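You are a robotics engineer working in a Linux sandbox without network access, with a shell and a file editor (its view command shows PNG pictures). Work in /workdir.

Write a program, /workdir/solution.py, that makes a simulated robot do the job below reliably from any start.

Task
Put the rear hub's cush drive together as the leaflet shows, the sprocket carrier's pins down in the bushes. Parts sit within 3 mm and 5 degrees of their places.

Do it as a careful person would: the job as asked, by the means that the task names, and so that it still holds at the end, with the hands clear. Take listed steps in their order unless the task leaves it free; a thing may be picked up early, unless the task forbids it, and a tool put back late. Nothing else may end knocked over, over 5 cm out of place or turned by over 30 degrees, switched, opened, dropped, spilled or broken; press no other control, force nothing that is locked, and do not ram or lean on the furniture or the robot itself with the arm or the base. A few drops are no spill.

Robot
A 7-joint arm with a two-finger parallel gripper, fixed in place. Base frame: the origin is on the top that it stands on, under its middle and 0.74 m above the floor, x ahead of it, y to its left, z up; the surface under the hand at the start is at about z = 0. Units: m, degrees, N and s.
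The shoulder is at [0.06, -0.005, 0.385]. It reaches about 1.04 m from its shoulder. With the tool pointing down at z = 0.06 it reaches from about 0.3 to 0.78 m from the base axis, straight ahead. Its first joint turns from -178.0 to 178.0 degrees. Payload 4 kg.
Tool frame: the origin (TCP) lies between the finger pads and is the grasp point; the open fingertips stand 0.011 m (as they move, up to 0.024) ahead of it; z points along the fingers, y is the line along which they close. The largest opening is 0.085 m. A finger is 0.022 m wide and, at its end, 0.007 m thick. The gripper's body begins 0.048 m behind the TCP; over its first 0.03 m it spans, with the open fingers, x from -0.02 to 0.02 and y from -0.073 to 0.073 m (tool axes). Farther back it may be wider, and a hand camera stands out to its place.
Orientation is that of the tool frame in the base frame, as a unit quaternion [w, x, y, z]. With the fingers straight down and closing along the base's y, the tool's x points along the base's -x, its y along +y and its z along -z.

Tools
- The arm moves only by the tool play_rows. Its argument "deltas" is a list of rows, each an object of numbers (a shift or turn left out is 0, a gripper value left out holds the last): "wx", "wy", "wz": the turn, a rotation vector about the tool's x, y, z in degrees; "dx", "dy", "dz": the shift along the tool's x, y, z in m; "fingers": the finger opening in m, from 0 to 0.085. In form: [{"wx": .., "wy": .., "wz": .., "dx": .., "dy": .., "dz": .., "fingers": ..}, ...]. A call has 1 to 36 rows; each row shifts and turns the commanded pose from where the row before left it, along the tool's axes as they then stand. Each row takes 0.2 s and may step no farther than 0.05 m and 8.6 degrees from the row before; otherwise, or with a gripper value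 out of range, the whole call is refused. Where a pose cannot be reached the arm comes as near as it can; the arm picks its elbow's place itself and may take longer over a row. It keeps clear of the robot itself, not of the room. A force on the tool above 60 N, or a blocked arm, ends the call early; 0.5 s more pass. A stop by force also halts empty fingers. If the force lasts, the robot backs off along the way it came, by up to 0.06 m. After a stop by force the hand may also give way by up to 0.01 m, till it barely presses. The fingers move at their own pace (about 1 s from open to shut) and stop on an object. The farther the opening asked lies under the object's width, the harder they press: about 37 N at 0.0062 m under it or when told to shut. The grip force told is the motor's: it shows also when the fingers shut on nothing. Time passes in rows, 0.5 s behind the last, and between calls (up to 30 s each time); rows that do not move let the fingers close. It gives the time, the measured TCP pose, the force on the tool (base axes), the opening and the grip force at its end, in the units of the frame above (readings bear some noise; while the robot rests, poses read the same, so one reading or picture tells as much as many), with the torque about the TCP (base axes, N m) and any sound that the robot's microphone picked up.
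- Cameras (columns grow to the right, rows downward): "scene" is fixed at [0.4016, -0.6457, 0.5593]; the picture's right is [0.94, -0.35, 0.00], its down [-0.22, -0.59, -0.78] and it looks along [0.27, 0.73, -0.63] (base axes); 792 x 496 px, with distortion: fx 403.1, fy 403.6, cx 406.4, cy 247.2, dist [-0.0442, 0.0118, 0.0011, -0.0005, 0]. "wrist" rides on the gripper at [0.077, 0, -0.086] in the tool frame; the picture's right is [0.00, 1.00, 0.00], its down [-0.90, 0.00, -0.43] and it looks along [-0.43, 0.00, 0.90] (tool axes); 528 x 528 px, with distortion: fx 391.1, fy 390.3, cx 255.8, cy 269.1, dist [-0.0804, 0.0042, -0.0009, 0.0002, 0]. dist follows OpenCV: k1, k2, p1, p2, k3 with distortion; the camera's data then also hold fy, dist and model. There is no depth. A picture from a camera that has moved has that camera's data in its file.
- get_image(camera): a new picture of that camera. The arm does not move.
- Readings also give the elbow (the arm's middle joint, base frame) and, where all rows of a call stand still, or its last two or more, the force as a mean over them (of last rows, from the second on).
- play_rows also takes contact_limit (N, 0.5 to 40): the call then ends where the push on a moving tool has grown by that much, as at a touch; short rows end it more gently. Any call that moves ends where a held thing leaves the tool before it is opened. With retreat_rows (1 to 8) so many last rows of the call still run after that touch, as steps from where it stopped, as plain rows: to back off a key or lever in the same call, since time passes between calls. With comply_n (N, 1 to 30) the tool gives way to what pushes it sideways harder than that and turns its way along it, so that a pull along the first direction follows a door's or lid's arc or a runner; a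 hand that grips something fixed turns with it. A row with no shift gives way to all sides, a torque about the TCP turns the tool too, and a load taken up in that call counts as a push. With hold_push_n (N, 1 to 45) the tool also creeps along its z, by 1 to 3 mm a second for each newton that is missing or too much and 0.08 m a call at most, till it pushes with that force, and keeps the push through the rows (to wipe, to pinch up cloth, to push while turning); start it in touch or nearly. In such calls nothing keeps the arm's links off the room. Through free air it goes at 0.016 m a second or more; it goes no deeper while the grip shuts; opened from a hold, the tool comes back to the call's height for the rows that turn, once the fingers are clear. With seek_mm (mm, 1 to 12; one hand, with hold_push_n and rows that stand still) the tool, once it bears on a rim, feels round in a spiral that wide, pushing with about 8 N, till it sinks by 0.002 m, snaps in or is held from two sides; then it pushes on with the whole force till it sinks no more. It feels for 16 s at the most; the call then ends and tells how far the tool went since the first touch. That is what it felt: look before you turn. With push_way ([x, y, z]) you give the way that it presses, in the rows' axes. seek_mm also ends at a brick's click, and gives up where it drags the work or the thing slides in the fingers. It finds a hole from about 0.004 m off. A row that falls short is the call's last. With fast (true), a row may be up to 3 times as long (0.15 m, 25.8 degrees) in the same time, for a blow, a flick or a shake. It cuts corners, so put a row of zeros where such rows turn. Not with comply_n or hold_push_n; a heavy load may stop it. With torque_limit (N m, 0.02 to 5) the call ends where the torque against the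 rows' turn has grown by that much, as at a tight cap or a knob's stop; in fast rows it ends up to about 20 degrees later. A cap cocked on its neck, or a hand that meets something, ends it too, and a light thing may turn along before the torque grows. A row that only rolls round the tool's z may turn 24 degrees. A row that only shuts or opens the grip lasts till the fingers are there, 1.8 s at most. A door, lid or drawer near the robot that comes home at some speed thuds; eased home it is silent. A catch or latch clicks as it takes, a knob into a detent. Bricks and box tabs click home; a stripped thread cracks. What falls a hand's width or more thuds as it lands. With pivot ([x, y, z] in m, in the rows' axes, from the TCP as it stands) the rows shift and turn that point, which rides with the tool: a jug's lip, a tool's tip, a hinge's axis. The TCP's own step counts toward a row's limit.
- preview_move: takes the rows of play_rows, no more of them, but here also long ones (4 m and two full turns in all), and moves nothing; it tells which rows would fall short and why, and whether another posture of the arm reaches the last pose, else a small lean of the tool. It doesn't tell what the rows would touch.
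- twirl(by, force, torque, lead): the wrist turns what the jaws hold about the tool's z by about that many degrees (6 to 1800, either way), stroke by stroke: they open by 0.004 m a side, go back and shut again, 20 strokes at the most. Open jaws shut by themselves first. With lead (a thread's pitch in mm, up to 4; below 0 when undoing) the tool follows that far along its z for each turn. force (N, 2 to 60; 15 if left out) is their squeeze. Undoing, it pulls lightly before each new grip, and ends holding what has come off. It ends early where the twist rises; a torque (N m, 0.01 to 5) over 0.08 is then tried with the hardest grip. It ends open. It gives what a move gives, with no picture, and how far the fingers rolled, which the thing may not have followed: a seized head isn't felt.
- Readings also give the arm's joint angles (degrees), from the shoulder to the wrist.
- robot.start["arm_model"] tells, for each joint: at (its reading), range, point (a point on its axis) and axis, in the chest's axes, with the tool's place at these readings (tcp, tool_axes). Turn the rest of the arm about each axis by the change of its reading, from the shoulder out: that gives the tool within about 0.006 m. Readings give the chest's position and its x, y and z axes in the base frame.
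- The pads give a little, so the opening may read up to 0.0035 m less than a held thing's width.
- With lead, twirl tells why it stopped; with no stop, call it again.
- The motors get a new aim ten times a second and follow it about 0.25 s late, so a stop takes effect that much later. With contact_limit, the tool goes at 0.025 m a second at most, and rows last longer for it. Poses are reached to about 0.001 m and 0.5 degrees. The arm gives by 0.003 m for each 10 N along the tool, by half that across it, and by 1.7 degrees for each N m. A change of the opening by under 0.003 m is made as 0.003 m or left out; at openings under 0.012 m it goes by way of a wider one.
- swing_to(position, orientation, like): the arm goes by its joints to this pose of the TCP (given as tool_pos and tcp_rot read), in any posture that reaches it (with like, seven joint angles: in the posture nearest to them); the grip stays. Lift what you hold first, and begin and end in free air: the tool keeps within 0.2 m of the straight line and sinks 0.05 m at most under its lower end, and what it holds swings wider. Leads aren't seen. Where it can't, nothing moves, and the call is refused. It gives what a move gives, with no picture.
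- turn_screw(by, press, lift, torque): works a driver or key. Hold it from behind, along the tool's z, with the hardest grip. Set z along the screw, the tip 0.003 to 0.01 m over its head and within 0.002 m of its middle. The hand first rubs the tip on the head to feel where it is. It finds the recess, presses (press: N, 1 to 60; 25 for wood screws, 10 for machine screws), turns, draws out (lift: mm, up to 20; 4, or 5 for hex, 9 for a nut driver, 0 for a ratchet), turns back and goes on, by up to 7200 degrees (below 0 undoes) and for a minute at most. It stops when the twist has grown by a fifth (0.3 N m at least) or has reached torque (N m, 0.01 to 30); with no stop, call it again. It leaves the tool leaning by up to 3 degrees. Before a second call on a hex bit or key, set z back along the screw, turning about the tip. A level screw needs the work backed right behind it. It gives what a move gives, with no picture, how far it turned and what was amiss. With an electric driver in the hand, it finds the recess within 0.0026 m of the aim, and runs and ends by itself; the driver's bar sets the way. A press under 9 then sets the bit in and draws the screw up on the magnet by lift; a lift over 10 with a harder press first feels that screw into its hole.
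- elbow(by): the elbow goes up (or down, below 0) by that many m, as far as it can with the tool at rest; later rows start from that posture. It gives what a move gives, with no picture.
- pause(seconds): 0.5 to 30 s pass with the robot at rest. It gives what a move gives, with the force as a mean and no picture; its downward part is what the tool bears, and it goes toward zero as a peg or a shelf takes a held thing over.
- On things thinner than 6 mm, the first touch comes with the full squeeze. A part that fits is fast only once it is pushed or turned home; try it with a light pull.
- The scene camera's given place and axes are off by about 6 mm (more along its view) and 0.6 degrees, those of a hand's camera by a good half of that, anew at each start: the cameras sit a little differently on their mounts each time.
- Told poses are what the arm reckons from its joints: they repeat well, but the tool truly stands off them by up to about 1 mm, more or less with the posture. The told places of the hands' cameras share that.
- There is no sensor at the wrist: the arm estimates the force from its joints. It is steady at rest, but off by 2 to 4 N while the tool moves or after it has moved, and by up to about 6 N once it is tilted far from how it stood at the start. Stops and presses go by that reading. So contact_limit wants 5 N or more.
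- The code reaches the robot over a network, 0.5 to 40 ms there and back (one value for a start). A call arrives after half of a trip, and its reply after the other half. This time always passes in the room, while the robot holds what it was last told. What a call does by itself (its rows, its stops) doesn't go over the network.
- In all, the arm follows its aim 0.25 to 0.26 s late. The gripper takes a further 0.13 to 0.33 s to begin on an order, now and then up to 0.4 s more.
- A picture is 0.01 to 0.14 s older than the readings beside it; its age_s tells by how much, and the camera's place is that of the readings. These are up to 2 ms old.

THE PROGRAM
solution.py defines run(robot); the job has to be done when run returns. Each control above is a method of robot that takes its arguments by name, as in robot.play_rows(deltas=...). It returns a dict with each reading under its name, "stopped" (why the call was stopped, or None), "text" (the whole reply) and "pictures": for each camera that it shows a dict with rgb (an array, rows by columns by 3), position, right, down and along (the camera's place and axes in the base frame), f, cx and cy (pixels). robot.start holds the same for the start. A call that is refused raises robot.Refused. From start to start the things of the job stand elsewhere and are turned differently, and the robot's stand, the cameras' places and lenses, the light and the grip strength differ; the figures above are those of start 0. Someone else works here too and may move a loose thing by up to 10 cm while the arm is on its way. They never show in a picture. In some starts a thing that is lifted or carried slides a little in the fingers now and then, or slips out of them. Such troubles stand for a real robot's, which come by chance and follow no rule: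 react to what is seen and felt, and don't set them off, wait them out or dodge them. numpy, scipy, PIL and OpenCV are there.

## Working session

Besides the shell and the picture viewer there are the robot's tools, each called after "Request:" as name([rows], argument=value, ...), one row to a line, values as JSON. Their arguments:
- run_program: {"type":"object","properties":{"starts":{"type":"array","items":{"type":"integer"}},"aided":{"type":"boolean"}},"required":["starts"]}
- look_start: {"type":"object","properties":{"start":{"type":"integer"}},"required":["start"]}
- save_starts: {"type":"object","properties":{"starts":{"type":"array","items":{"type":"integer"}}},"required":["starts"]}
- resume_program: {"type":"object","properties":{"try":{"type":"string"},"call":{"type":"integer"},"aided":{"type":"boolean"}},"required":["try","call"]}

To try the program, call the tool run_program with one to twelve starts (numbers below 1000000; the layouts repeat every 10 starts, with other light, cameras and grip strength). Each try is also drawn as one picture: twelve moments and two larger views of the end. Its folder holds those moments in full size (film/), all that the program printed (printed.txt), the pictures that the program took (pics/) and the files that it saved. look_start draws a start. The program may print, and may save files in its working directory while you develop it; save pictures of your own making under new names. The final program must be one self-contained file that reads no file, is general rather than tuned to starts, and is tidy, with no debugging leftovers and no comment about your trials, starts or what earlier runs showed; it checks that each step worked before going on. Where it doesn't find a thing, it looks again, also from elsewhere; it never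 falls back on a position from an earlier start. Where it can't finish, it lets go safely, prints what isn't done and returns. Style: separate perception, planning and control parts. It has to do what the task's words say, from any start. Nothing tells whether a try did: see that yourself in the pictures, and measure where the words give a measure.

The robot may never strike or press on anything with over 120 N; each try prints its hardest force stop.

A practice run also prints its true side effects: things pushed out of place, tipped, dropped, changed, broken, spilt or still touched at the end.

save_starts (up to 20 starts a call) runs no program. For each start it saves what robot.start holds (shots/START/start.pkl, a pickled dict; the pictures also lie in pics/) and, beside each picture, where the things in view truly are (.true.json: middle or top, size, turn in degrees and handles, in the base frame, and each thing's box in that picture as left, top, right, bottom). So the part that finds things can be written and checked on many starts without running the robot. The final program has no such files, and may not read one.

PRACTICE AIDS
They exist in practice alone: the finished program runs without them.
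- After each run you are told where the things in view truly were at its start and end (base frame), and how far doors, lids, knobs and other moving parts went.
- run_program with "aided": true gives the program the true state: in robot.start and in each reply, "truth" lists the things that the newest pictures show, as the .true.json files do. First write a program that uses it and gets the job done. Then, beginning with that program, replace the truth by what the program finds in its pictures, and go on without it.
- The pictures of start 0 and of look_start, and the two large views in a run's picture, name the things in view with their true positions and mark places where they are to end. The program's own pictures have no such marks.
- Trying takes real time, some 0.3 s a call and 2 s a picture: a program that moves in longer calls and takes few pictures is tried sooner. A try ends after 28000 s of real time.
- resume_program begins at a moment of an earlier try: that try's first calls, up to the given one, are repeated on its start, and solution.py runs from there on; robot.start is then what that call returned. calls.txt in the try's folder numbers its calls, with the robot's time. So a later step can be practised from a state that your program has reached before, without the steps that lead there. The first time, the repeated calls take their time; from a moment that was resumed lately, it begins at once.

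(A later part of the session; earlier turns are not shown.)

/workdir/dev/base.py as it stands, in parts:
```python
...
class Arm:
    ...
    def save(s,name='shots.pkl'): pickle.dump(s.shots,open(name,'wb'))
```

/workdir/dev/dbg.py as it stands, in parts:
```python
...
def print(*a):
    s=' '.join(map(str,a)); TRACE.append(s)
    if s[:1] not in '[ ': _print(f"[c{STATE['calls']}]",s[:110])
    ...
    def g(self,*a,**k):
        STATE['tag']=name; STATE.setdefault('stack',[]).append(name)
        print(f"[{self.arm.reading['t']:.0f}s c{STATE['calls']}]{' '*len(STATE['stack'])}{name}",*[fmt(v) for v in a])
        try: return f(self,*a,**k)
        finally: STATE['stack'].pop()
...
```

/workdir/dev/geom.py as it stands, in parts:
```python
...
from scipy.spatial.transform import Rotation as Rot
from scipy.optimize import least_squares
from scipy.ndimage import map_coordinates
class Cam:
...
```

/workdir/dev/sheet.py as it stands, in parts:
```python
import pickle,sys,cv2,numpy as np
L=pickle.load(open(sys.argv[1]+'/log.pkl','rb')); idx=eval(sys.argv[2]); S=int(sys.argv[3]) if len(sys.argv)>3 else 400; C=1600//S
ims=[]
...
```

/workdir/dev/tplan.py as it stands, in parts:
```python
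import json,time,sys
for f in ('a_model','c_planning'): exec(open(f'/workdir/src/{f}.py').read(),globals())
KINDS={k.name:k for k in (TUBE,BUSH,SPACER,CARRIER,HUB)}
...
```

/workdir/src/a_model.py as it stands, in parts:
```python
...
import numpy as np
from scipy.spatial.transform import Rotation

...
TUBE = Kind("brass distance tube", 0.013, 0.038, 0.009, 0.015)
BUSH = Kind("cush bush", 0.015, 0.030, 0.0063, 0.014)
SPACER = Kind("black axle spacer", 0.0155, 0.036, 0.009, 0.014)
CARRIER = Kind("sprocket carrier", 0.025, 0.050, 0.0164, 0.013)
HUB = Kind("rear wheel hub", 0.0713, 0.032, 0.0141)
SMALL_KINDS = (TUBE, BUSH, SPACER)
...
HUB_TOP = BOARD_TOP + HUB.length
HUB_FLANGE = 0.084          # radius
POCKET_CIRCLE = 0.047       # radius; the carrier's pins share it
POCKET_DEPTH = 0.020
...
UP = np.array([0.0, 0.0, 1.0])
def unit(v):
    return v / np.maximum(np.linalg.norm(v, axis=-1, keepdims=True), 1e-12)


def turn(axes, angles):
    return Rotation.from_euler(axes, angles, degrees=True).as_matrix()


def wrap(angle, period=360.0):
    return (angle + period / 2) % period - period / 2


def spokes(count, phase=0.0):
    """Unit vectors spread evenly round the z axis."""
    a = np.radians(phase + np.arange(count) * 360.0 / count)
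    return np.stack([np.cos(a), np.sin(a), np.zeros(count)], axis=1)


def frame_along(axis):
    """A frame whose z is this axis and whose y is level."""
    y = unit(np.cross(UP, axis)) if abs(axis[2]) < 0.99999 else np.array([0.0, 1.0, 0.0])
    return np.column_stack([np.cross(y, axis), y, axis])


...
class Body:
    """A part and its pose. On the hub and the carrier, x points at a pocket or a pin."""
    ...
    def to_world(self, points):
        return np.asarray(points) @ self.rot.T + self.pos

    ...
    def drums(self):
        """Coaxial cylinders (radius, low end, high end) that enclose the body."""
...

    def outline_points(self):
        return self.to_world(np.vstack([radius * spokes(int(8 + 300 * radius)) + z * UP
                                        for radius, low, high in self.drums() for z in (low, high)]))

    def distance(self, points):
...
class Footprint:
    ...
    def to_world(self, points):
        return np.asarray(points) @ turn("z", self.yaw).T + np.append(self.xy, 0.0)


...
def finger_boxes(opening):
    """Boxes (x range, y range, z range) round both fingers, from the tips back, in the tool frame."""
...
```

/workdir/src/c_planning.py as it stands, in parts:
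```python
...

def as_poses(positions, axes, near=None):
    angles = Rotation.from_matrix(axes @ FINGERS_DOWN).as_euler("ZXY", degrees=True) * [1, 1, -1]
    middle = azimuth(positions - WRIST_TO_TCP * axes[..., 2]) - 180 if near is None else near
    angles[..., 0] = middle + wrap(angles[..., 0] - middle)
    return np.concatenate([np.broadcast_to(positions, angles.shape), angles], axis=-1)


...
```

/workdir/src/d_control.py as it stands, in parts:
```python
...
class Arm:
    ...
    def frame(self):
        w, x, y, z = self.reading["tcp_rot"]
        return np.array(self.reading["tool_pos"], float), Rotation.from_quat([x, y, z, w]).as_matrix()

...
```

```bash
cd /workdir && for r in 103 107 108; do echo == $r; grep -B5 -A6 "^Looking" runs/011_start$r/trace.txt | grep -v search | cut -c1-150; done; grep -h "in hand" runs/011_start*/trace.txt | awk '{gsub(/[\[\]]/," "); if (($3*$3+$4*$4+$5*$5)>4) print}'; grep -c preview runs/011_start*/trace.txt
```

```text
== 103
[129s c87] pick bush[377.0, 692.0, 27.0]t0.0 fit
       play_rows tcp [0.3766, 0.6849, 0.0522] F [1.1, 0.7, 2.3] w 0.046 E 0.487 J [73, 76, 32, 46, -48, 54, 49] 
[141s c95] insert 3
       play_rows tcp [0.3223, 0.6053, 0.1228] F [0.1, 0.6, 1.1] w 0.0 E 0.6049 J [76, 58, 28, 75, -48, 48, 70] stopped in row 10: the held thing left 
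Looking again: the arm stopped short (stopped in row 10: the held thing left the tool; the commanded pose is now the measured one).
[143s c97] recover [0.322, 0.605, 0.123]
[150s c102] pick bush[351.0, 651.0, 27.0]t0.0 fit
       play_rows tcp [0.3516, 0.6482, 0.0518] F [-1.4, -1.3, 0.9] w 0.0465 E 0.4919 J [74, 75, 31, 46, -41, 61, 59] 
[162s c110] insert 3
== 107
[148s c109] pick bush[254.0, 809.0, 15.0]t90.0 stand
       play_rows tcp [0.2534, 0.7955, 0.0289] F [0.8, -1.9, 5.1] w 0.0455 E 0.4619 J [60, 80, -24, 70, 7, -16, 26] 
[162s c117] set_down
       play_rows tcp [0.21, 0.6266, 0.09] F [0.1, 1.7, 0.6] w 0.0 E 0.478 J [89, 77, -7, 38, 39, 83, 55] stopped in row 25: the held thing left the to
Looking again: the arm stopped short (stopped in row 25: the held thing left the tool; the commanded pose is now the measured one).
[167s c119] recover [0.21, 0.627, 0.09]
[176s c124] pick bush[221.0, 639.0, 27.0]t0.0 fit
       play_rows tcp [0.2206, 0.6383, 0.0525] F [0.5, 1.6, 2.2] w 0.0462 E 0.5222 J [68, 71, -20, 53, 23, 59, 63] 
       play_rows tcp [0.2213, 0.6391, 0.0923] F [0.0, 0.9, 0.0] w 0.0 E 0.5449 J [68, 68, -21, 53, 22, 62, 63] stopped in row 5: the held thing left t
Looking again: the arm stopped short (stopped in row 5: the held thing left the tool; the commanded pose is now the measured one).
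[186s c132] recover [0.221, 0.639, 0.092]
[194s c137] pick bush[221.0, 639.0, 27.0]t0.0 fit
       play_rows tcp [0.2217, 0.6393, 0.052] F [-1.1, 0.8, 1.7] w 0.0462 E 0.521 J [68, 72, -20, 52, 22, 59, 63] 
[205s c145] insert 5
--
[218s c152] is_seated 5
[218s c153] pick carrier[190.0, 280.0, 37.0]t0.0 fit
       play_rows tcp [0.1903, 0.2799, 0.0699] F [0.0, 0.5, 1.9] w 0.0659 E 0.6921 J [62, 43, -4, 133, 35, 5, 51] 
       play_rows tcp [0.1912, 0.28, 0.1195] F [0.3, 2.4, -0.8] w 0.0244 E 0.73 J [53, 35, -15, 132, 32, 16, 54] stopped in row 8: the held thing left 
Looking again: the arm stopped short (stopped in row 8: the held thing left the tool; the commanded pose is now the measured one).
[228s c161] recover [0.191, 0.28, 0.12]
[236s c166] pick carrier[190.0, 282.0, 37.0]t0.0 fit
       play_rows tcp [0.19, 0.2819, 0.0696] F [0.7, 0.9, 2.0] w 0.0662 E 0.6919 J [61, 43, -5, 132, 35, 5, 50] 
[247s c174] insert 6
== 108
[156s c103] pick bush[121.0, 710.0, 27.0]t0.0 fit
       play_rows tcp [0.1225, 0.7079, 0.0522] F [1.1, 0.1, 0.1] w 0.0455 E 0.496 J [93, 74, 30, 47, -40, 60, 55] 
[168s c111] insert 4
       play_rows tcp [0.1217, 0.5742, 0.1216] F [0.3, 0.3, -0.7] w 0.0 E 0.637 J [96, 53, 28, 86, -41, 46, 76] stopped in row 11: the held thing left 
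Looking again: the arm stopped short (stopped in row 11: the held thing left the tool; the commanded pose is now the measured one).
[171s c113] recover [0.122, 0.574, 0.122]
[178s c118] pick bush[120.0, 625.0, 27.0]t0.0 fit
       play_rows tcp [0.1199, 0.625, 0.0508] F [0.2, 0.4, 0.6] w 0.046 E 0.534 J [99, 69, 34, 64, -38, 57, 58] 
[190s c126] insert 4
      in hand   1.3  0.2 -1.6  tilt 0
      in hand  -0.8 -0.1  2.4  tilt 179
runs/011_start101/trace.txt:3
runs/011_start103/trace.txt:0
runs/011_start104/trace.txt:0
runs/011_start107/trace.txt:0
runs/011_start108/trace.txt:0
runs/011_start109/trace.txt:0
```

```bash
cd /workdir && cat > src/b_perception.py <<'E'
# =============================================================================
# Perception
#
# Things are found by colour, then measured by fitting the edges of their
# models to the pictures of the hand camera.
# =============================================================================

# A picture's channels are the logarithms of brightness, red over green and green over blue.
# An edge's contrast tells how they change on crossing it outward.
BRIGHTER, REDDER, YELLOWER, ANY = np.array([[1.0, 0, 0], [0, 1.0, 0], [0, 0, 1.0], [0, 0, 0]])


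class Picture:
    """A picture of the hand camera. The mount is a shared correction of the camera's told place."""

    def __init__(self, data, mount, hand):
        self.mount, self.hand = mount, hand
        left, _, right = np.linalg.svd(np.array([data["right"], data["down"], data["along"]], float).T)
        self.told = np.array(data["position"], float), left @ right
        self.focal = np.array([data["f"], data.get("fy", data["f"])], float)
        self.centre = np.array([data["cx"], data["cy"]], float)
        self.distortion = np.array(data.get("dist", np.zeros(5)), float)
        rgb = cv2.GaussianBlur(data["rgb"].astype(np.float32), (0, 0), 0.7)
        red, green, blue = np.moveaxis(np.log(rgb + 16), -1, 0)
        self.channels = np.dstack([np.log(rgb.mean(axis=2) + 16), red - green, green - blue])
        self.size = np.array(rgb.shape[1::-1])
        self.fingers = self.mask([hand[0] + np.array(list(product(*box))) @ hand[1].T for box in finger_boxes(hand[2])], 3)

    @property
    def position(self):
        return self.told[0] + self.told[1] @ self.mount[:3]

    @property
    def axes(self):
        return self.told[1] @ Rotation.from_rotvec(self.mount[3:]).as_matrix()

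    def project(self, points):
        seen = (points - self.position) @ self.axes
        x, y = np.moveaxis(np.clip(seen[..., :2] / np.maximum(seen[..., 2:], 1e-3), -1.3, 1.3), -1, 0)
        k1, k2, p1, p2, k3 = self.distortion
        r2 = x * x + y * y
        gain = 1 + r2 * (k1 + r2 * (k2 + r2 * k3))
        return self.centre + self.focal * np.stack([x * gain + 2 * p1 * x * y + p2 * (r2 + 2 * x * x),
                                                    y * gain + 2 * p2 * x * y + p1 * (r2 + 2 * y * y)], axis=-1)

    def onto(self, pixel, height):
        """The point at a height that a pixel shows."""
        flat = cv2.undistortPoints(np.reshape((pixel - self.centre) / self.focal, (1, 1, 2)), np.eye(3), self.distortion)
        ray = self.axes @ np.append(flat, 1.0)
        return self.position + ray * (height - self.position[2]) / min(ray[2], -1e-3)

    def scale(self, point):
        """Pixels to the metre at a point."""
        return self.focal[0] / max((point - self.position) @ self.axes[:, 2], 0.02)

    def mask(self, solids, margin=0):
        """The pixels covered by convex solids, each given by its corners."""
        mask = np.zeros(self.size[::-1], np.uint8)
        for corners in solids:
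            cv2.fillConvexPoly(mask, cv2.convexHull(np.round(self.project(corners)).astype(np.int32)), 1)
        return cv2.dilate(mask, np.ones((2 * margin + 1,) * 2, np.uint8)) > 0

    def covered(self, bodies, target):
        """The pixels where the fingers or other bodies may hide a target."""
        def away(body):
            return np.linalg.norm(body.pos - self.position)

        return self.fingers | self.mask([drum for body in bodies if away(body) < away(target) for drum in body.drum_points()], 1)

    def shows(self, pixels, covered):
        x, y = np.moveaxis(np.clip(np.round(pixels), 0, self.size - 1).astype(int), -1, 0)
        return (np.minimum(pixels, self.size - 1 - pixels).min(axis=-1) > 3) & ~covered[y, x]

    def sample(self, pixels, image=None):
        image = self.channels if image is None else image
        grid = pixels.astype(np.float32).reshape(-1, pixels.shape[-2], 2)
        values = [cv2.remap(image, part, None, cv2.INTER_LINEAR, borderMode=cv2.BORDER_REPLICATE)
                  for part in np.array_split(grid, len(grid) // 30000 + 1)]
        return np.concatenate(values).reshape(pixels.shape[:-1] + image.shape[2:])


# --- edge models --------------------------------------------------------------

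def circle(radius, height, contrast, centre=(0.0, 0.0), count=32):
    """Rows of [point, tangent, outward direction, contrast] round a circle in a body's frame."""
    out = spokes(count)
    return np.hstack([[*centre[:2], height] + radius * out, np.cross(UP, out), out, np.tile(contrast, (count, 1))])


def hub_edges():
    top = HUB.length / 2
    edges = [circle(0.0228, top, -REDDER), circle(0.017, top, REDDER),
             circle(0.0666, top, BRIGHTER, count=60), circle(HUB.radius, top, -BRIGHTER, count=60)]
    for pocket in POCKET_CIRCLE * spokes(5):
        edges += [circle(0.0164, top, BRIGHTER, pocket, 24), circle(0.02, top, -BRIGHTER, pocket, 24)]
    return np.vstack(edges)


def edges_of(body, eye):
    """The edges that a body shows to an eye, in the base frame."""
    edges = hub_edges()
    placed = np.hstack([edges[:, :9].reshape(-1, 3, 3).dot(body.rot.T).reshape(-1, 9), edges[:, 9:]])
    placed[:, :3] += body.pos
    return placed


def trace(picture, edges):
    """Where edges fall in a picture, and their outward normals there."""
    pixels, along, outward = (picture.project(edges[:, :3] + 1e-4 * step) for step in (0, edges[:, 3:6], edges[:, 6:9]))
    normals = unit((along - pixels)[:, ::-1] * [1, -1])
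    return pixels, normals * np.where(np.sum((outward - pixels) * normals, axis=1) < 0, -1, 1)[:, None]


def edge_strength(change, contrast):
    """How well changes of the channels match the contrast of each edge (the last axis but one)."""
    return np.where(contrast.any(axis=1), np.sum(change * contrast, axis=-1), np.linalg.norm(change, axis=-1))


def nearby_edges(picture, pixels, normals, contrast, reach):
    """For each edge point, how far along its normal the picture shows that edge, and how clearly (0 to 1)."""
    step = 0.5
    offsets = np.arange(-np.ceil(reach / step) - 3, np.ceil(reach / step) + 4) * step
    profile = picture.sample(pixels + offsets[:, None, None] * normals)
    strength = edge_strength(profile[4:] - profile[:-4], contrast)
    before, here, after = strength[:-2], strength[1:-1], strength[2:]
    clarity = np.where((here >= before) & (here > after), np.clip((here - 0.03) / (here.clip(0) + 0.1), 0, 1), 0)
    places = offsets[3:-3, None] + step / 2 * (before - after) / np.minimum(before - 2 * here + after, -1e-6)
    best = np.argmax(clarity * (1 - 0.4 * (offsets[3:-3, None] / reach) ** 2), axis=0), np.arange(len(pixels))
    return places[best].clip(-reach - 1, reach + 1), clarity[best]


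def compare(picture, body, covered, reach):
    """A body's visible edge points, their misses in pixels, their clarity, and how the misses go as the points move."""
    edges = edges_of(body, picture.position)
    pixels, normals = trace(picture, edges)
    misses, clarity = nearby_edges(picture, pixels, normals, edges[:, 9:], reach)
    slopes = np.stack([np.sum((picture.project(edges[:, :3] + 1e-5 * axis) - pixels) * normals, axis=1) * 1e5
                       for axis in np.eye(3)], axis=1)
    shown = picture.shows(pixels, covered)
    return edges[shown, :3], misses[shown], clarity[shown], slopes[shown]


def robust_step(jacobian, misses, clarity, reach, prior, drift):
    """The change of parameters that best removes the misses, held back by a prior on their whole drift."""
    step = np.zeros(len(drift))
    for spread in (reach, reach / 2, reach / 4):
        weights = clarity / (1 + ((misses - jacobian @ step) / max(spread, 0.4)) ** 2) / max(reach / 2, 1.0) ** 2
        step = np.linalg.solve((jacobian.T * weights) @ jacobian + prior, jacobian.T @ (weights * misses) - prior @ drift)
    return step


def moved(body, step):
    return Body(body.kind, body.pos + step[:3], Rotation.from_rotvec(step[3:]).as_matrix() @ body.rot)


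def fit(body, picture, covered, reaches, prior):
    """The body moved onto its edges. The prior weighs shifts and turns about the base axes."""
    drift = np.zeros(6)
    for reach in reaches:
        points, misses, clarity, slopes = compare(picture, body, covered, reach)
        step = robust_step(np.hstack([slopes, np.cross(points - body.pos, slopes)]), misses, clarity, reach, prior, drift)
        body, drift = moved(body, step), drift + step
    return body


def leeway(shift, lift, tip, spin):
    """A prior from the expected errors: level and vertical shift, and turn about level and vertical axes."""
    return np.diag(1 / np.array([shift, shift, lift, *np.radians([tip, tip, spin])]) ** 2)


def agreement(body, picture, covered):
    """How well the picture bears out a body's edges (0 to 1); hidden edges count against it a little."""
    points, misses, clarity, _ = compare(picture, body, covered, 1.5)
    total = len(edges_of(body, picture.position))
    return np.sum(clarity * np.exp(-0.5 * (misses / 0.9) ** 2)) / max(len(points), 0.6 * total)


# --- the hub and the camera -----------------------------------------------------

def top_view(picture, image, centre, half_side, cell):
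    """An image as it lies in the level plane round a centre, and the point of each cell."""
    steps = np.arange(-half_side, half_side, cell)
    points = centre + np.stack([*np.meshgrid(steps, steps), np.zeros((len(steps),) * 2)], axis=-1)
    pixels = picture.project(points)
    return np.where(picture.shows(pixels, picture.fingers), picture.sample(pixels, image), 0).astype(np.float32), points


def ring_peaks(view, points, inner, outer, least):
    """The middles of rings in a top view, best first."""
    cell = points[0, 1, 0] - points[0, 0, 0]
    steps = np.arange(-int(1.5 * outer / cell), int(1.5 * outer / cell) + 1) * cell
    radius = np.hypot(*np.meshgrid(steps, steps))
    ring = (radius > inner) & (radius < outer)
    rest = (radius < 0.85 * inner) | ((radius > 1.15 * outer) & (radius < 1.5 * outer))
    response = cv2.filter2D(view, -1, (ring / ring.sum() - rest / rest.sum()).astype(np.float32))
    peaks = (response == cv2.dilate(response, np.ones(ring.shape, np.uint8))) & (response > least)
    return points[peaks][np.argsort(-response[peaks])]


def best_spin(body, picture, covered):
    """The body turned about its axis to where its fivefold pattern shows."""
    spun = [Body(body.kind, body.pos, body.rot @ turn("z", spin)) for spin in range(0, 72, 2)]
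    return max(spun, key=lambda option: agreement(option, picture, covered))


def find_hub(picture):
    """The hub, found by the red seal round its centre, or None."""
    _, red, yellow = np.moveaxis(picture.channels, -1, 0)
    redness = np.clip((red - np.maximum(yellow, 0) - 0.1) / 0.3, 0, 1)
    view = top_view(picture, redness, picture.onto(picture.centre, HUB_TOP), 0.5, 0.002)
    for centre in ring_peaks(*view, 0.017, 0.0228, 0.25)[:4]:
        hub = best_spin(Body(HUB, centre - HUB.length / 2 * UP, np.eye(3)), picture, picture.fingers)
        hub = fit(hub, picture, picture.fingers, (2, 2, 1.5), leeway(0.005, 0.005, 0.01, 5))
        if agreement(hub, picture, picture.fingers) > 0.3:
            return Body(HUB, picture.onto(picture.project(hub.pos), HUB_TOP - HUB.length / 2), turn("z", hub.yaw))
    return None


def calibrate(pictures, hub):
    """Correct the pictures' shared camera mount so that all agree on the hub. Gives that hub, or None."""
    mount = pictures[0].mount
    found = [(picture, seen) for picture in pictures for seen in [find_hub(picture)] if seen]
    if len(found) < 4:
        return None
    prior = np.diag(1 / np.array([0.01, 0.01, 0.0005, 1e-4, 1e-4, 0.1] + [0.004] * 3 + [0.01] * 3) ** 2)
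    marks = [(picture, picture.project(seen.to_world(hub_edges()[:, :3])), seen) for picture, seen in found]
    return hub
E
cat > dev/load.py <<'E'
import pickle,glob,sys,time,json
for f in ('a_model','b_perception','c_planning'): exec(open(f'/workdir/src/{f}.py').read(),globals())
np.set_printoptions(precision=3,suppress=True,linewidth=160)
KINDS={k.name:k for k in (TUBE,BUSH,SPACER,CARRIER,HUB)}
def body_of(t):
    k=KINDS[t['name']]; c=np.array(t['centre'],float)
    if k in (HUB,CARRIER): return Body(k,c,turn('z',t['yaw']+90))
    if 45<t['tilt']<135: return Body(k,c,frame_along(turn('z',t['yaw'])@[0,1.,0]))
    return Body(k,c,np.eye(3))
def B(b): return b and Body(KINDS[b[0]],b[1],b[2])
def log(run): return pickle.load(open(run+'/log.pkl','rb'))
def hand_of(l):
    w,x,y,z=l['quat']; return np.array(l['pos'],float),Rotation.from_quat([x,y,z,w]).as_matrix(),l['width']
def rgb_of(l): return cv2.imdecode(l['pic']['rgb'],1)
def pic(l,mount): return Picture(dict(l['pic'],rgb=rgb_of(l)),mount,hand_of(l))
def truths(l): return [body_of(t) for t in l['truth'] if t['name'] in KINDS]
RUNS=sorted(r[:-8] for r in glob.glob('/workdir/runs/01[01]_*/log.pkl'))
def draw(im,p,b,col=(0,255,0),k=1):
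    for u in p.project(edges_of(b,p.position)[:,:3]): cv2.circle(im,tuple((((u+.5)*k-.5)*8).astype(int)),6,col,-1,cv2.LINE_AA,3)
def sheet(ims,C,name='sheet'):
    ims=list(ims)
    while len(ims)%C: ims.append(ims[0]*0)
    cv2.imwrite(f'/workdir/pics/{name}.png',np.vstack([np.hstack(ims[i:i+C]) for i in range(0,len(ims),C)]))
E
python3 - <<'E'
p='/workdir/src/a_model.py'; s=open(p).read()
s=s.replace('''    def outline_points(self):
        return self.to_world(np.vstack([radius * spokes(int(8 + 300 * radius)) + z * UP
                                        for radius, low, high in self.drums() for z in (low, high)]))
''','''    def drum_points(self):
        return [self.to_world(np.vstack([radius * spokes(int(12 + 250 * radius)) + z * UP for z in (low, high)]))
                for radius, low, high in self.drums()]

    def outline_points(self):
        return np.vstack(self.drum_points())
''')
open(p,'w').write(s)
E
cat > /tmp/t3.py <<'E'
exec(open('/workdir/dev/load.py').read())
for r in RUNS:
    L=log(r); hub=B(L[-1]['hub']); print(r)
    for l in L[:8]:
        p=pic(l,np.zeros(6)); t0=time.time(); h=find_hub(p)
        print('  ',l['tag'],h and ((h.pos-hub.pos)*1e3,round(wrap(h.yaw-hub.yaw,72),1),round(agreement(fit(h,p,p.fingers,(3,2,1.5),leeway(.005,.005,.01,5)),p,p.fingers),2)),round(time.time()-t0,2))
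E
python3 /tmp/t3.py
```

```text
/workdir/runs/010_start2
   find_bench (array([-0.97 ,  0.294,  0.   ]), np.float64(0.5), np.float64(0.46)) 0.14
   find_bench (array([2.475, 0.894, 0.   ]), np.float64(0.4), np.float64(0.48)) 0.12
   calibrate_camera (array([ 2.236, -0.541, -0.   ]), np.float64(0.5), np.float64(0.52)) 0.12
   calibrate_camera (array([ 2.287,  0.802, -0.   ]), np.float64(0.5), np.float64(0.58)) 0.12
   calibrate_camera (array([ 0.52 ,  1.697, -0.   ]), np.float64(0.4), np.float64(0.56)) 0.12
   calibrate_camera None 0.12
   search (array([-1.176,  0.838,  0.   ]), np.float64(0.4), np.float64(0.56)) 0.12
   pick None 0.04
/workdir/runs/011_start101
   find_bench (array([ 5.877, -2.115,  0.   ]), np.float64(0.1), np.float64(0.42)) 0.12
   find_bench (array([-2.477, -3.683,  0.   ]), np.float64(-0.2), np.float64(0.42)) 0.12
   calibrate_camera (array([-3.071,  0.821, -0.   ]), np.float64(0.1), np.float64(0.46)) 0.12
   calibrate_camera (array([-2.415, -4.384, -0.   ]), np.float64(0.1), np.float64(0.53)) 0.13
   calibrate_camera (array([ 4.045, -4.973, -0.   ]), np.float64(0.0), np.float64(0.53)) 0.13
   calibrate_camera None 0.12
   search (array([ 4.483, -3.419,  0.   ]), np.float64(-0.0), np.float64(0.49)) 0.12
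   pick None 0.04
/workdir/runs/011_start103
   find_bench (array([-6.235, -0.385,  0.   ]), np.float64(0.2), np.float64(0.42)) 0.12
   find_bench (array([3.039, 4.433, 0.   ]), np.float64(0.2), np.float64(0.42)) 0.12
   calibrate_camera (array([ 3.353,  2.459, -0.   ]), np.float64(0.2), np.float64(0.46)) 0.12
   calibrate_camera (array([-1.096,  6.048, -0.   ]), np.float64(0.3), np.float64(0.55)) 0.12
   calibrate_camera (array([-5.532,  3.018, -0.   ]), np.float64(0.2), np.float64(0.52)) 0.13
   calibrate_camera (array([-3.142, -2.139, -0.   ]), np.float64(0.2), np.float64(0.45)) 0.12
   search (array([-5.627,  0.586,  0.   ]), np.float64(0.2), np.float64(0.5)) 0.12
   pick None 0.04
/workdir/runs/011_start104
   find_bench None 0.11
   find_bench (array([-1.02 ,  1.961,  0.   ]), np.float64(-0.0), np.float64(0.49)) 0.12
   find_bench (array([-0.969,  1.427,  0.   ]), np.float64(-0.0), np.float64(0.42)) 0.12
   find_bench (array([ 2.271, -1.124,  0.   ]), np.float64(-0.1), np.float64(0.42)) 0.12
   calibrate_camera (array([ 2.325, -0.795, -0.   ]), np.float64(-0.1), np.float64(0.47)) 0.13
   calibrate_camera (array([ 2.27 ,  1.148, -0.   ]), np.float64(-0.1), np.float64(0.52)) 0.13
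   calibrate_camera (array([ 0.084,  2.066, -0.   ]), np.float64(-0.1), np.float64(0.5)) 0.12
   calibrate_camera (array([-1.386,  0.224, -0.   ]), np.float64(-0.1), np.float64(0.44)) 0.13
/workdir/runs/011_start107
   find_bench None 0.05
   find_bench (array([-1.462, -1.779,  0.   ]), np.float64(-0.1), np.float64(0.42)) 0.12
   find_bench (array([-0.547, -3.014,  0.   ]), np.float64(-0.1), np.float64(0.38)) 0.12
   find_bench (array([ 0.302, -0.948,  0.   ]), np.float64(-0.2), np.float64(0.4)) 0.12
   calibrate_camera (array([ 2.07 , -1.558, -0.   ]), np.float64(-0.1), np.float64(0.41)) 0.12
   calibrate_camera (array([ 1.01 ,  0.174, -0.   ]), np.float64(-0.1), np.float64(0.46)) 0.12
   calibrate_camera (array([-1.092, -0.531, -0.   ]), np.float64(-0.1), np.float64(0.48)) 0.12
   calibrate_camera (array([-1.101, -2.708, -0.   ]), np.float64(-0.2), np.float64(0.42)) 0.13
/workdir/runs/011_start108
   find_bench (array([ 2.465, -1.762,  0.   ]), np.float64(-0.1), np.float64(0.45)) 0.13
   find_bench (array([0.12 , 0.868, 0.   ]), np.float64(-0.1), np.float64(0.47)) 0.12
   calibrate_camera (array([-0.111,  0.322, -0.   ]), np.float64(-0.2), np.float64(0.47)) 0.13
   calibrate_camera (array([ 0.473, -1.477, -0.   ]), np.float64(-0.2), np.float64(0.57)) 0.13
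   calibrate_camera (array([ 2.175, -1.558, -0.   ]), np.float64(-0.2), np.float64(0.57)) 0.13
   calibrate_camera (array([ 3.058,  0.131, -0.   ]), np.float64(-0.2), np.float64(0.47)) 0.13
   search (array([ 2.114, -1.727, -0.   ]), np.float64(-0.2), np.float64(0.54)) 0.13
   pick None 0.04
/workdir/runs/011_start109
   find_bench (array([ 3.423, -0.182,  0.   ]), np.float64(-0.2), np.float64(0.44)) 0.12
   find_bench (array([-1.331,  0.995,  0.   ]), np.float64(-0.3), np.float64(0.45)) 0.12
   calibrate_camera (array([-0.826,  1.515, -0.   ]), np.float64(-0.2), np.float64(0.46)) 0.13
   calibrate_camera (array([-0.266, -1.523, -0.   ]), np.float64(-0.2), np.float64(0.55)) 0.12
   calibrate_camera (array([ 2.741, -1.457, -0.   ]), np.float64(-0.3), np.float64(0.52)) 0.12
   calibrate_camera (array([ 3.717,  1.244, -0.   ]), np.float64(-0.3), np.float64(0.44)) 0.12
   search (array([ 3.221, -0.657,  0.   ]), np.float64(-0.3), np.float64(0.52)) 0.12
   pick None 0.04
```

```bash
cd /workdir && python3 - <<'E'
p='src/b_perception.py'; s=open(p).read()
s=s[:s.index("def best_spin")]+'''def fit_spun(body, picture, covered, prior):
    """Fit a hub or a carrier whose turn about its axis is not known yet."""
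    body = fit(body, picture, covered, (6, 4, 2), prior, round_only=True)
    spun = [Body(body.kind, body.pos, body.rot @ turn("z", spin)) for spin in range(0, 72, 2)]
    return fit(max(spun, key=lambda option: agreement(option, picture, covered)), picture, covered, (3, 2, 1.5), prior)


def find_hub(picture):
    """The hub, found by the red seal round its centre, or None."""
    _, red, yellow = np.moveaxis(picture.channels, -1, 0)
    redness = np.clip((red - np.maximum(yellow, 0) - 0.1) / 0.3, 0, 1)
    view = top_view(picture, redness, picture.onto(picture.centre, HUB_TOP), 0.5, 0.002)
    for centre in ring_peaks(*view, 0.017, 0.0228, 0.25)[:4]:
        guess = Body(HUB, centre - HUB.length / 2 * UP, np.eye(3))
        hub = fit_spun(guess, picture, picture.fingers, leeway(0.005, 0.005, 0.01, 5))
        if agreement(hub, picture, picture.fingers) > 0.27:
            return hub
    return None


def calibrate(pictures, hub):
    """Correct the pictures' shared camera mount so that they agree on the hub. Gives that hub, or None."""
    mount, marks = pictures[0].mount, HUB.length / 2 * UP + 0.05 * spokes(5)
    sightings = [(picture, seen) for picture in pictures for seen in [find_hub(picture)] if seen]
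    sightings = [(picture, picture.project(Body(HUB, seen.pos, turn("z", hub.yaw + wrap(seen.yaw - hub.yaw, 72))).to_world(marks)))
                 for picture, seen in sightings if np.linalg.norm(seen.pos - hub.pos) < 0.04]
    if len(sightings) < 4:
        return None

    def hub_at(x, y, yaw):
        return Body(HUB, np.array([x, y, HUB_TOP - HUB.length / 2]), turn("z", yaw))

    def misses(values):
        mount[:] = values[3:]
        points = hub_at(*values[:3]).to_world(marks)
        return np.concatenate([(picture.project(points) - pixels).ravel() for picture, pixels in sightings]
                              + [mount / np.repeat([0.004, 0.008], 3)])

    best = least_squares(misses, [*hub.pos[:2], hub.yaw, *mount], x_scale="jac").x
    return hub_at(*best[:3]) if np.abs(misses(best)).max() < 4 else None
'''
s=s.replace('''def compare(picture, body, covered, reach):''','''def compare(picture, body, covered, reach, round_only=False):''')
s=s.replace('''    shown = picture.shows(pixels, covered)
    return edges[shown''','''    shown = picture.shows(pixels, covered)
    if round_only:
        shown &= np.abs(np.sum((edges[:, :3] - body.pos) * edges[:, 3:6], axis=1)) < 1e-6
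    return edges[shown''')
s=s.replace("def fit(body, picture, covered, reaches, prior):","def fit(body, picture, covered, reaches, prior, round_only=False):")
s=s.replace("compare(picture, body, covered, reach)\n        step","compare(picture, body, covered, reach, round_only)\n        step")
open(p,'w').write(s)
p='src/a_model.py'; s=open(p).read()
s=s.replace("from scipy.spatial","from scipy.optimize import least_squares\nfrom scipy.spatial")
open(p,'w').write(s)
E
cat >> dev/load.py <<'E'
def calibrated(r,L):
    import os
    if os.path.exists(r+'/mount.npy'): return np.load(r+'/mount.npy')
    m=np.zeros(6); calibrate([pic(l,m) for l in L if l['tag'] in ('calibrate_camera','find_bench')],B(L[-1]['hub'])); np.save(r+'/mount.npy',m); return m
E
cat > /tmp/t3.py <<'E'
exec(open('/workdir/dev/load.py').read())
for r in RUNS:
    L=log(r); hub=B(L[-1]['hub']); m=np.zeros(6)
    P=[pic(l,m) for l in L if l['tag'] in ('calibrate_camera','find_bench')]
    h=calibrate(P,hub); print(r[-8:],h and (h.pos-hub.pos)*1e3,h and round(h.yaw-hub.yaw,2),m[:3]*1e3,np.degrees(m[3:]))
    print('   ',*[(lambda s:s and ((s.pos-hub.pos)*1e3).round(1))(find_hub(p)) for p in P])
E
python3 /tmp/t3.py
```

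```text
0_start2 [ 0.96   0.318 -0.   ] 0.48 [-0.777  0.025  8.035] [-0.039  0.188  0.001]
    [0.8 0.4 1. ] [0.8 0.4 1.1] [1.1 0.2 0.1] [1.  0.3 0.2] [ 0.8  0.3 -0.1] [ 1.   0.4 -0. ]
start101 [ 1.291 -0.964 -0.   ] -0.01 [-0.915 -5.543  4.875] [-0.127 -0.17   0.011]
    [ 1.4 -2.4  1.7] [ 1.8 -2.2  2.2] [ 1.3 -1.2 -0.2] [ 1.1 -0.7  0.3] [ 1.3 -0.9 -0.1] [ 1.5 -0.8 -0. ]
start103 [-1.085  1.615 -0.   ] 0.23 [ 3.716  1.677 -1.551] [-0.21   0.04  -0.002]
    [-1.3  1.5  1.8] [-1.3  1.4  1.9] [-1.1  1.5 -0.2] [-1.1  1.6  0. ] [-1.2  1.6 -0.3] [-0.9  1.7  0. ]
start104 [ 0.557  0.175 -0.   ] -0.2 [0.201 1.224 3.689] [-0.036 -0.072  0.09 ]
    None [ 0.4 -0.  -1.2] [0.6 0.1 2. ] [ 0.4 -0.3  1.9] [ 0.6  0.2 -0. ] [0.6 0.2 0.1] [0.5 0.2 0.1] [ 0.6  0.2 -0. ]
start107 [ 0.338 -1.536 -0.   ] -0.26 [0.46  1.65  4.572] [0.221 0.058 0.157]
    None [ 0.4 -1.8  0.7] [-0.1 -1.9  2.8] [ 0.2 -2.1  2.2] [ 0.4 -1.5 -0.1] [ 0.4 -1.5  0.2] [ 0.3 -1.4 -0.1] [ 0.4 -1.5  0.1]
start108 [ 1.447 -0.334 -0.   ] -0.15 [-0.806 -1.324 -2.094] [-0.027  0.197  0.023]
    [ 1.4 -0.4  1.9] [ 1.5 -0.2  1.7] [ 1.2 -0.4 -0.1] [ 1.5 -0.3 -0.1] [ 1.4 -0.2  0.1] [ 1.6 -0.4 -0. ]
start109 [ 1.344  0.448 -0.   ] -0.2 [-1.109 -2.416  2.251] [ 0.03   0.083 -0.009]
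    [1.1 0.7 1.6] [1.1 0.7 2.1] [1.4 0.4 0.2] [1.3 0.4 0.1] [ 1.4  0.5 -0.3] [ 1.4  0.4 -0. ]
```

```bash
cd /workdir && cat > /tmp/t4.py <<'E'
exec(open('/workdir/dev/load.py').read())
# bundle: radii of the hub with per-run mount
import os
names=['ro','ri','wi','wo','pi','po','pr','zr','zw']
def model(g):
    top=.016
    e=[circle(g[0],top+g[7],-REDDER),circle(g[1],top+g[7],REDDER),circle(g[2],top+g[8],BRIGHTER,count=60),circle(g[3],top+g[8],-BRIGHTER,count=60)]
    for p in g[6]*spokes(5): e+=[circle(g[4],top,BRIGHTER,p,24),circle(g[5],top,-BRIGHTER,p,24)]
    return np.vstack(e)
g0=np.array([.0228,.017,.0666,.0713,.0164,.02,.047,0,0])
for r in RUNS:
    L=log(r); hub=B(L[-1]['hub']); m=np.zeros(6)
    P=[pic(l,m) for l in L if l['tag'] in ('calibrate_camera','find_bench','search')]
    h=calibrate(P,hub); obs=[]
    for p in P:
        s=find_hub(p)
        if s is None: continue
        s=Body(HUB,s.pos,turn('z',h.yaw+wrap(s.yaw-h.yaw,72)))
        e=edges_of(s,p.position); px,n=trace(p,e); ms,cl=nearby_edges(p,px,n,e[:,9:],1.5); ok=p.shows(px,p.fingers)&(cl>.4)
        obs.append((p,px+ms[:,None]*n,n,ok))
    N=len(obs)
    def res(v):
        m[:]=v[3:9]; pts=Body(HUB,np.array([v[0],v[1],.028]),turn('z',v[2])).to_world(model(v[9:18])[:,:3])
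        d=v[18:].reshape(N,3)
        return np.concatenate([((p.project(pts+d[i])-q)*n).sum(1)[ok] for i,(p,q,n,ok) in enumerate(obs)]+[d.ravel()/.0002,m/.008])
    v=least_squares(res,[*h.pos[:2],h.yaw,*m,*g0,*np.zeros(3*N)],x_scale='jac',loss='cauchy',f_scale=.5).x
    print(r[-8:],dict(zip(names,(v[9:18]*1e3).round(2).tolist())),v[3:6]*1e3,np.median(abs(res(v))).round(2))
E
python3 /tmp/t4.py
```

```text
0_start2 {'ro': 22.7, 'ri': 17.33, 'wi': 66.71, 'wo': 71.5, 'pi': 16.45, 'po': 20.08, 'pr': 47.13, 'zr': 0.37, 'zw': 0.46} [-0.811  0.483  7.385] 0.25
start101 {'ro': 22.7, 'ri': 17.48, 'wi': 67.01, 'wo': 71.92, 'pi': 16.49, 'po': 20.21, 'pr': 47.32, 'zr': 0.47, 'zw': 0.11} [-0.692 -4.238  3.023] 0.27
start103 {'ro': 22.68, 'ri': 17.43, 'wi': 66.8, 'wo': 71.74, 'pi': 16.46, 'po': 20.19, 'pr': 47.25, 'zr': 0.54, 'zw': 0.42} [ 3.624  2.203 -2.716] 0.25
start104 {'ro': 22.59, 'ri': 17.46, 'wi': 66.67, 'wo': 71.57, 'pi': 16.45, 'po': 20.12, 'pr': 47.17, 'zr': 0.49, 'zw': 0.61} [0.226 1.52  2.868] 0.27
start107 {'ro': 22.61, 'ri': 17.54, 'wi': 66.82, 'wo': 71.78, 'pi': 16.49, 'po': 20.18, 'pr': 47.3, 'zr': 0.66, 'zw': 0.69} [0.255 2.158 3.18 ] 0.27
start108 {'ro': 22.7, 'ri': 17.39, 'wi': 66.79, 'wo': 71.65, 'pi': 16.49, 'po': 20.08, 'pr': 47.2, 'zr': 0.47, 'zw': 0.39} [-0.843 -0.921 -3.132] 0.25
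start109 {'ro': 22.65, 'ri': 17.5, 'wi': 66.84, 'wo': 71.8, 'pi': 16.45, 'po': 20.2, 'pr': 47.31, 'zr': 0.56, 'zw': 0.5} [-1.091 -2.161  0.847] 0.28
```

```bash
cd /workdir && python3 - <<'E'
p='src/b_perception.py'; s=open(p).read()
s=s.replace("circle(0.0228, top, -REDDER), circle(0.017, top, REDDER)","circle(0.0227, top, -REDDER), circle(0.0174, top, REDDER)").replace("circle(0.0666,","circle(0.0668,").replace("circle(0.0164, top, BRIGHTER, pocket, 24), circle(0.02, top,","circle(0.0165, top, BRIGHTER, pocket, 24), circle(0.0202, top,").replace("0.017, 0.0228","0.0174, 0.0227")
open(p,'w').write(s)
p='src/a_model.py'; s=open(p).read()
s=s.replace('0.0713, 0.032','0.0717, 0.032').replace("POCKET_CIRCLE = 0.047 ","POCKET_CIRCLE = 0.0473")
open(p,'w').write(s)
E
cat > /tmp/t5.py <<'E'
exec(open('/workdir/dev/load.py').read())
ims={k:[] for k in SMALL_KINDS}
for r in RUNS:
    L=log(r); m=calibrated(r,L); seen=set()
    for l in L:
        if l['tag']!='pick': continue
        for b in truths(l):
            if b.kind in SMALL_KINDS and np.linalg.norm(b.pos-l['pos'])<.03 and (b.kind,b.tilt>45) not in seen:
                seen.add((b.kind,b.tilt>45)); p=pic(l,m); u=p.project(b.pos).astype(int)
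                c=rgb_of(l)[u[1]-80:u[1]+80,u[0]-80:u[0]+80,::-1]; c=(255*(c/255.)**.6).astype(np.uint8)
                ims[b.kind].append(cv2.resize(c,(224,224),interpolation=cv2.INTER_CUBIC))
sheet(ims[TUBE][:7]+ims[BUSH][:14]+ims[SPACER][:7],7)
E
python3 /tmp/t5.py
```

```text
(no output)
```

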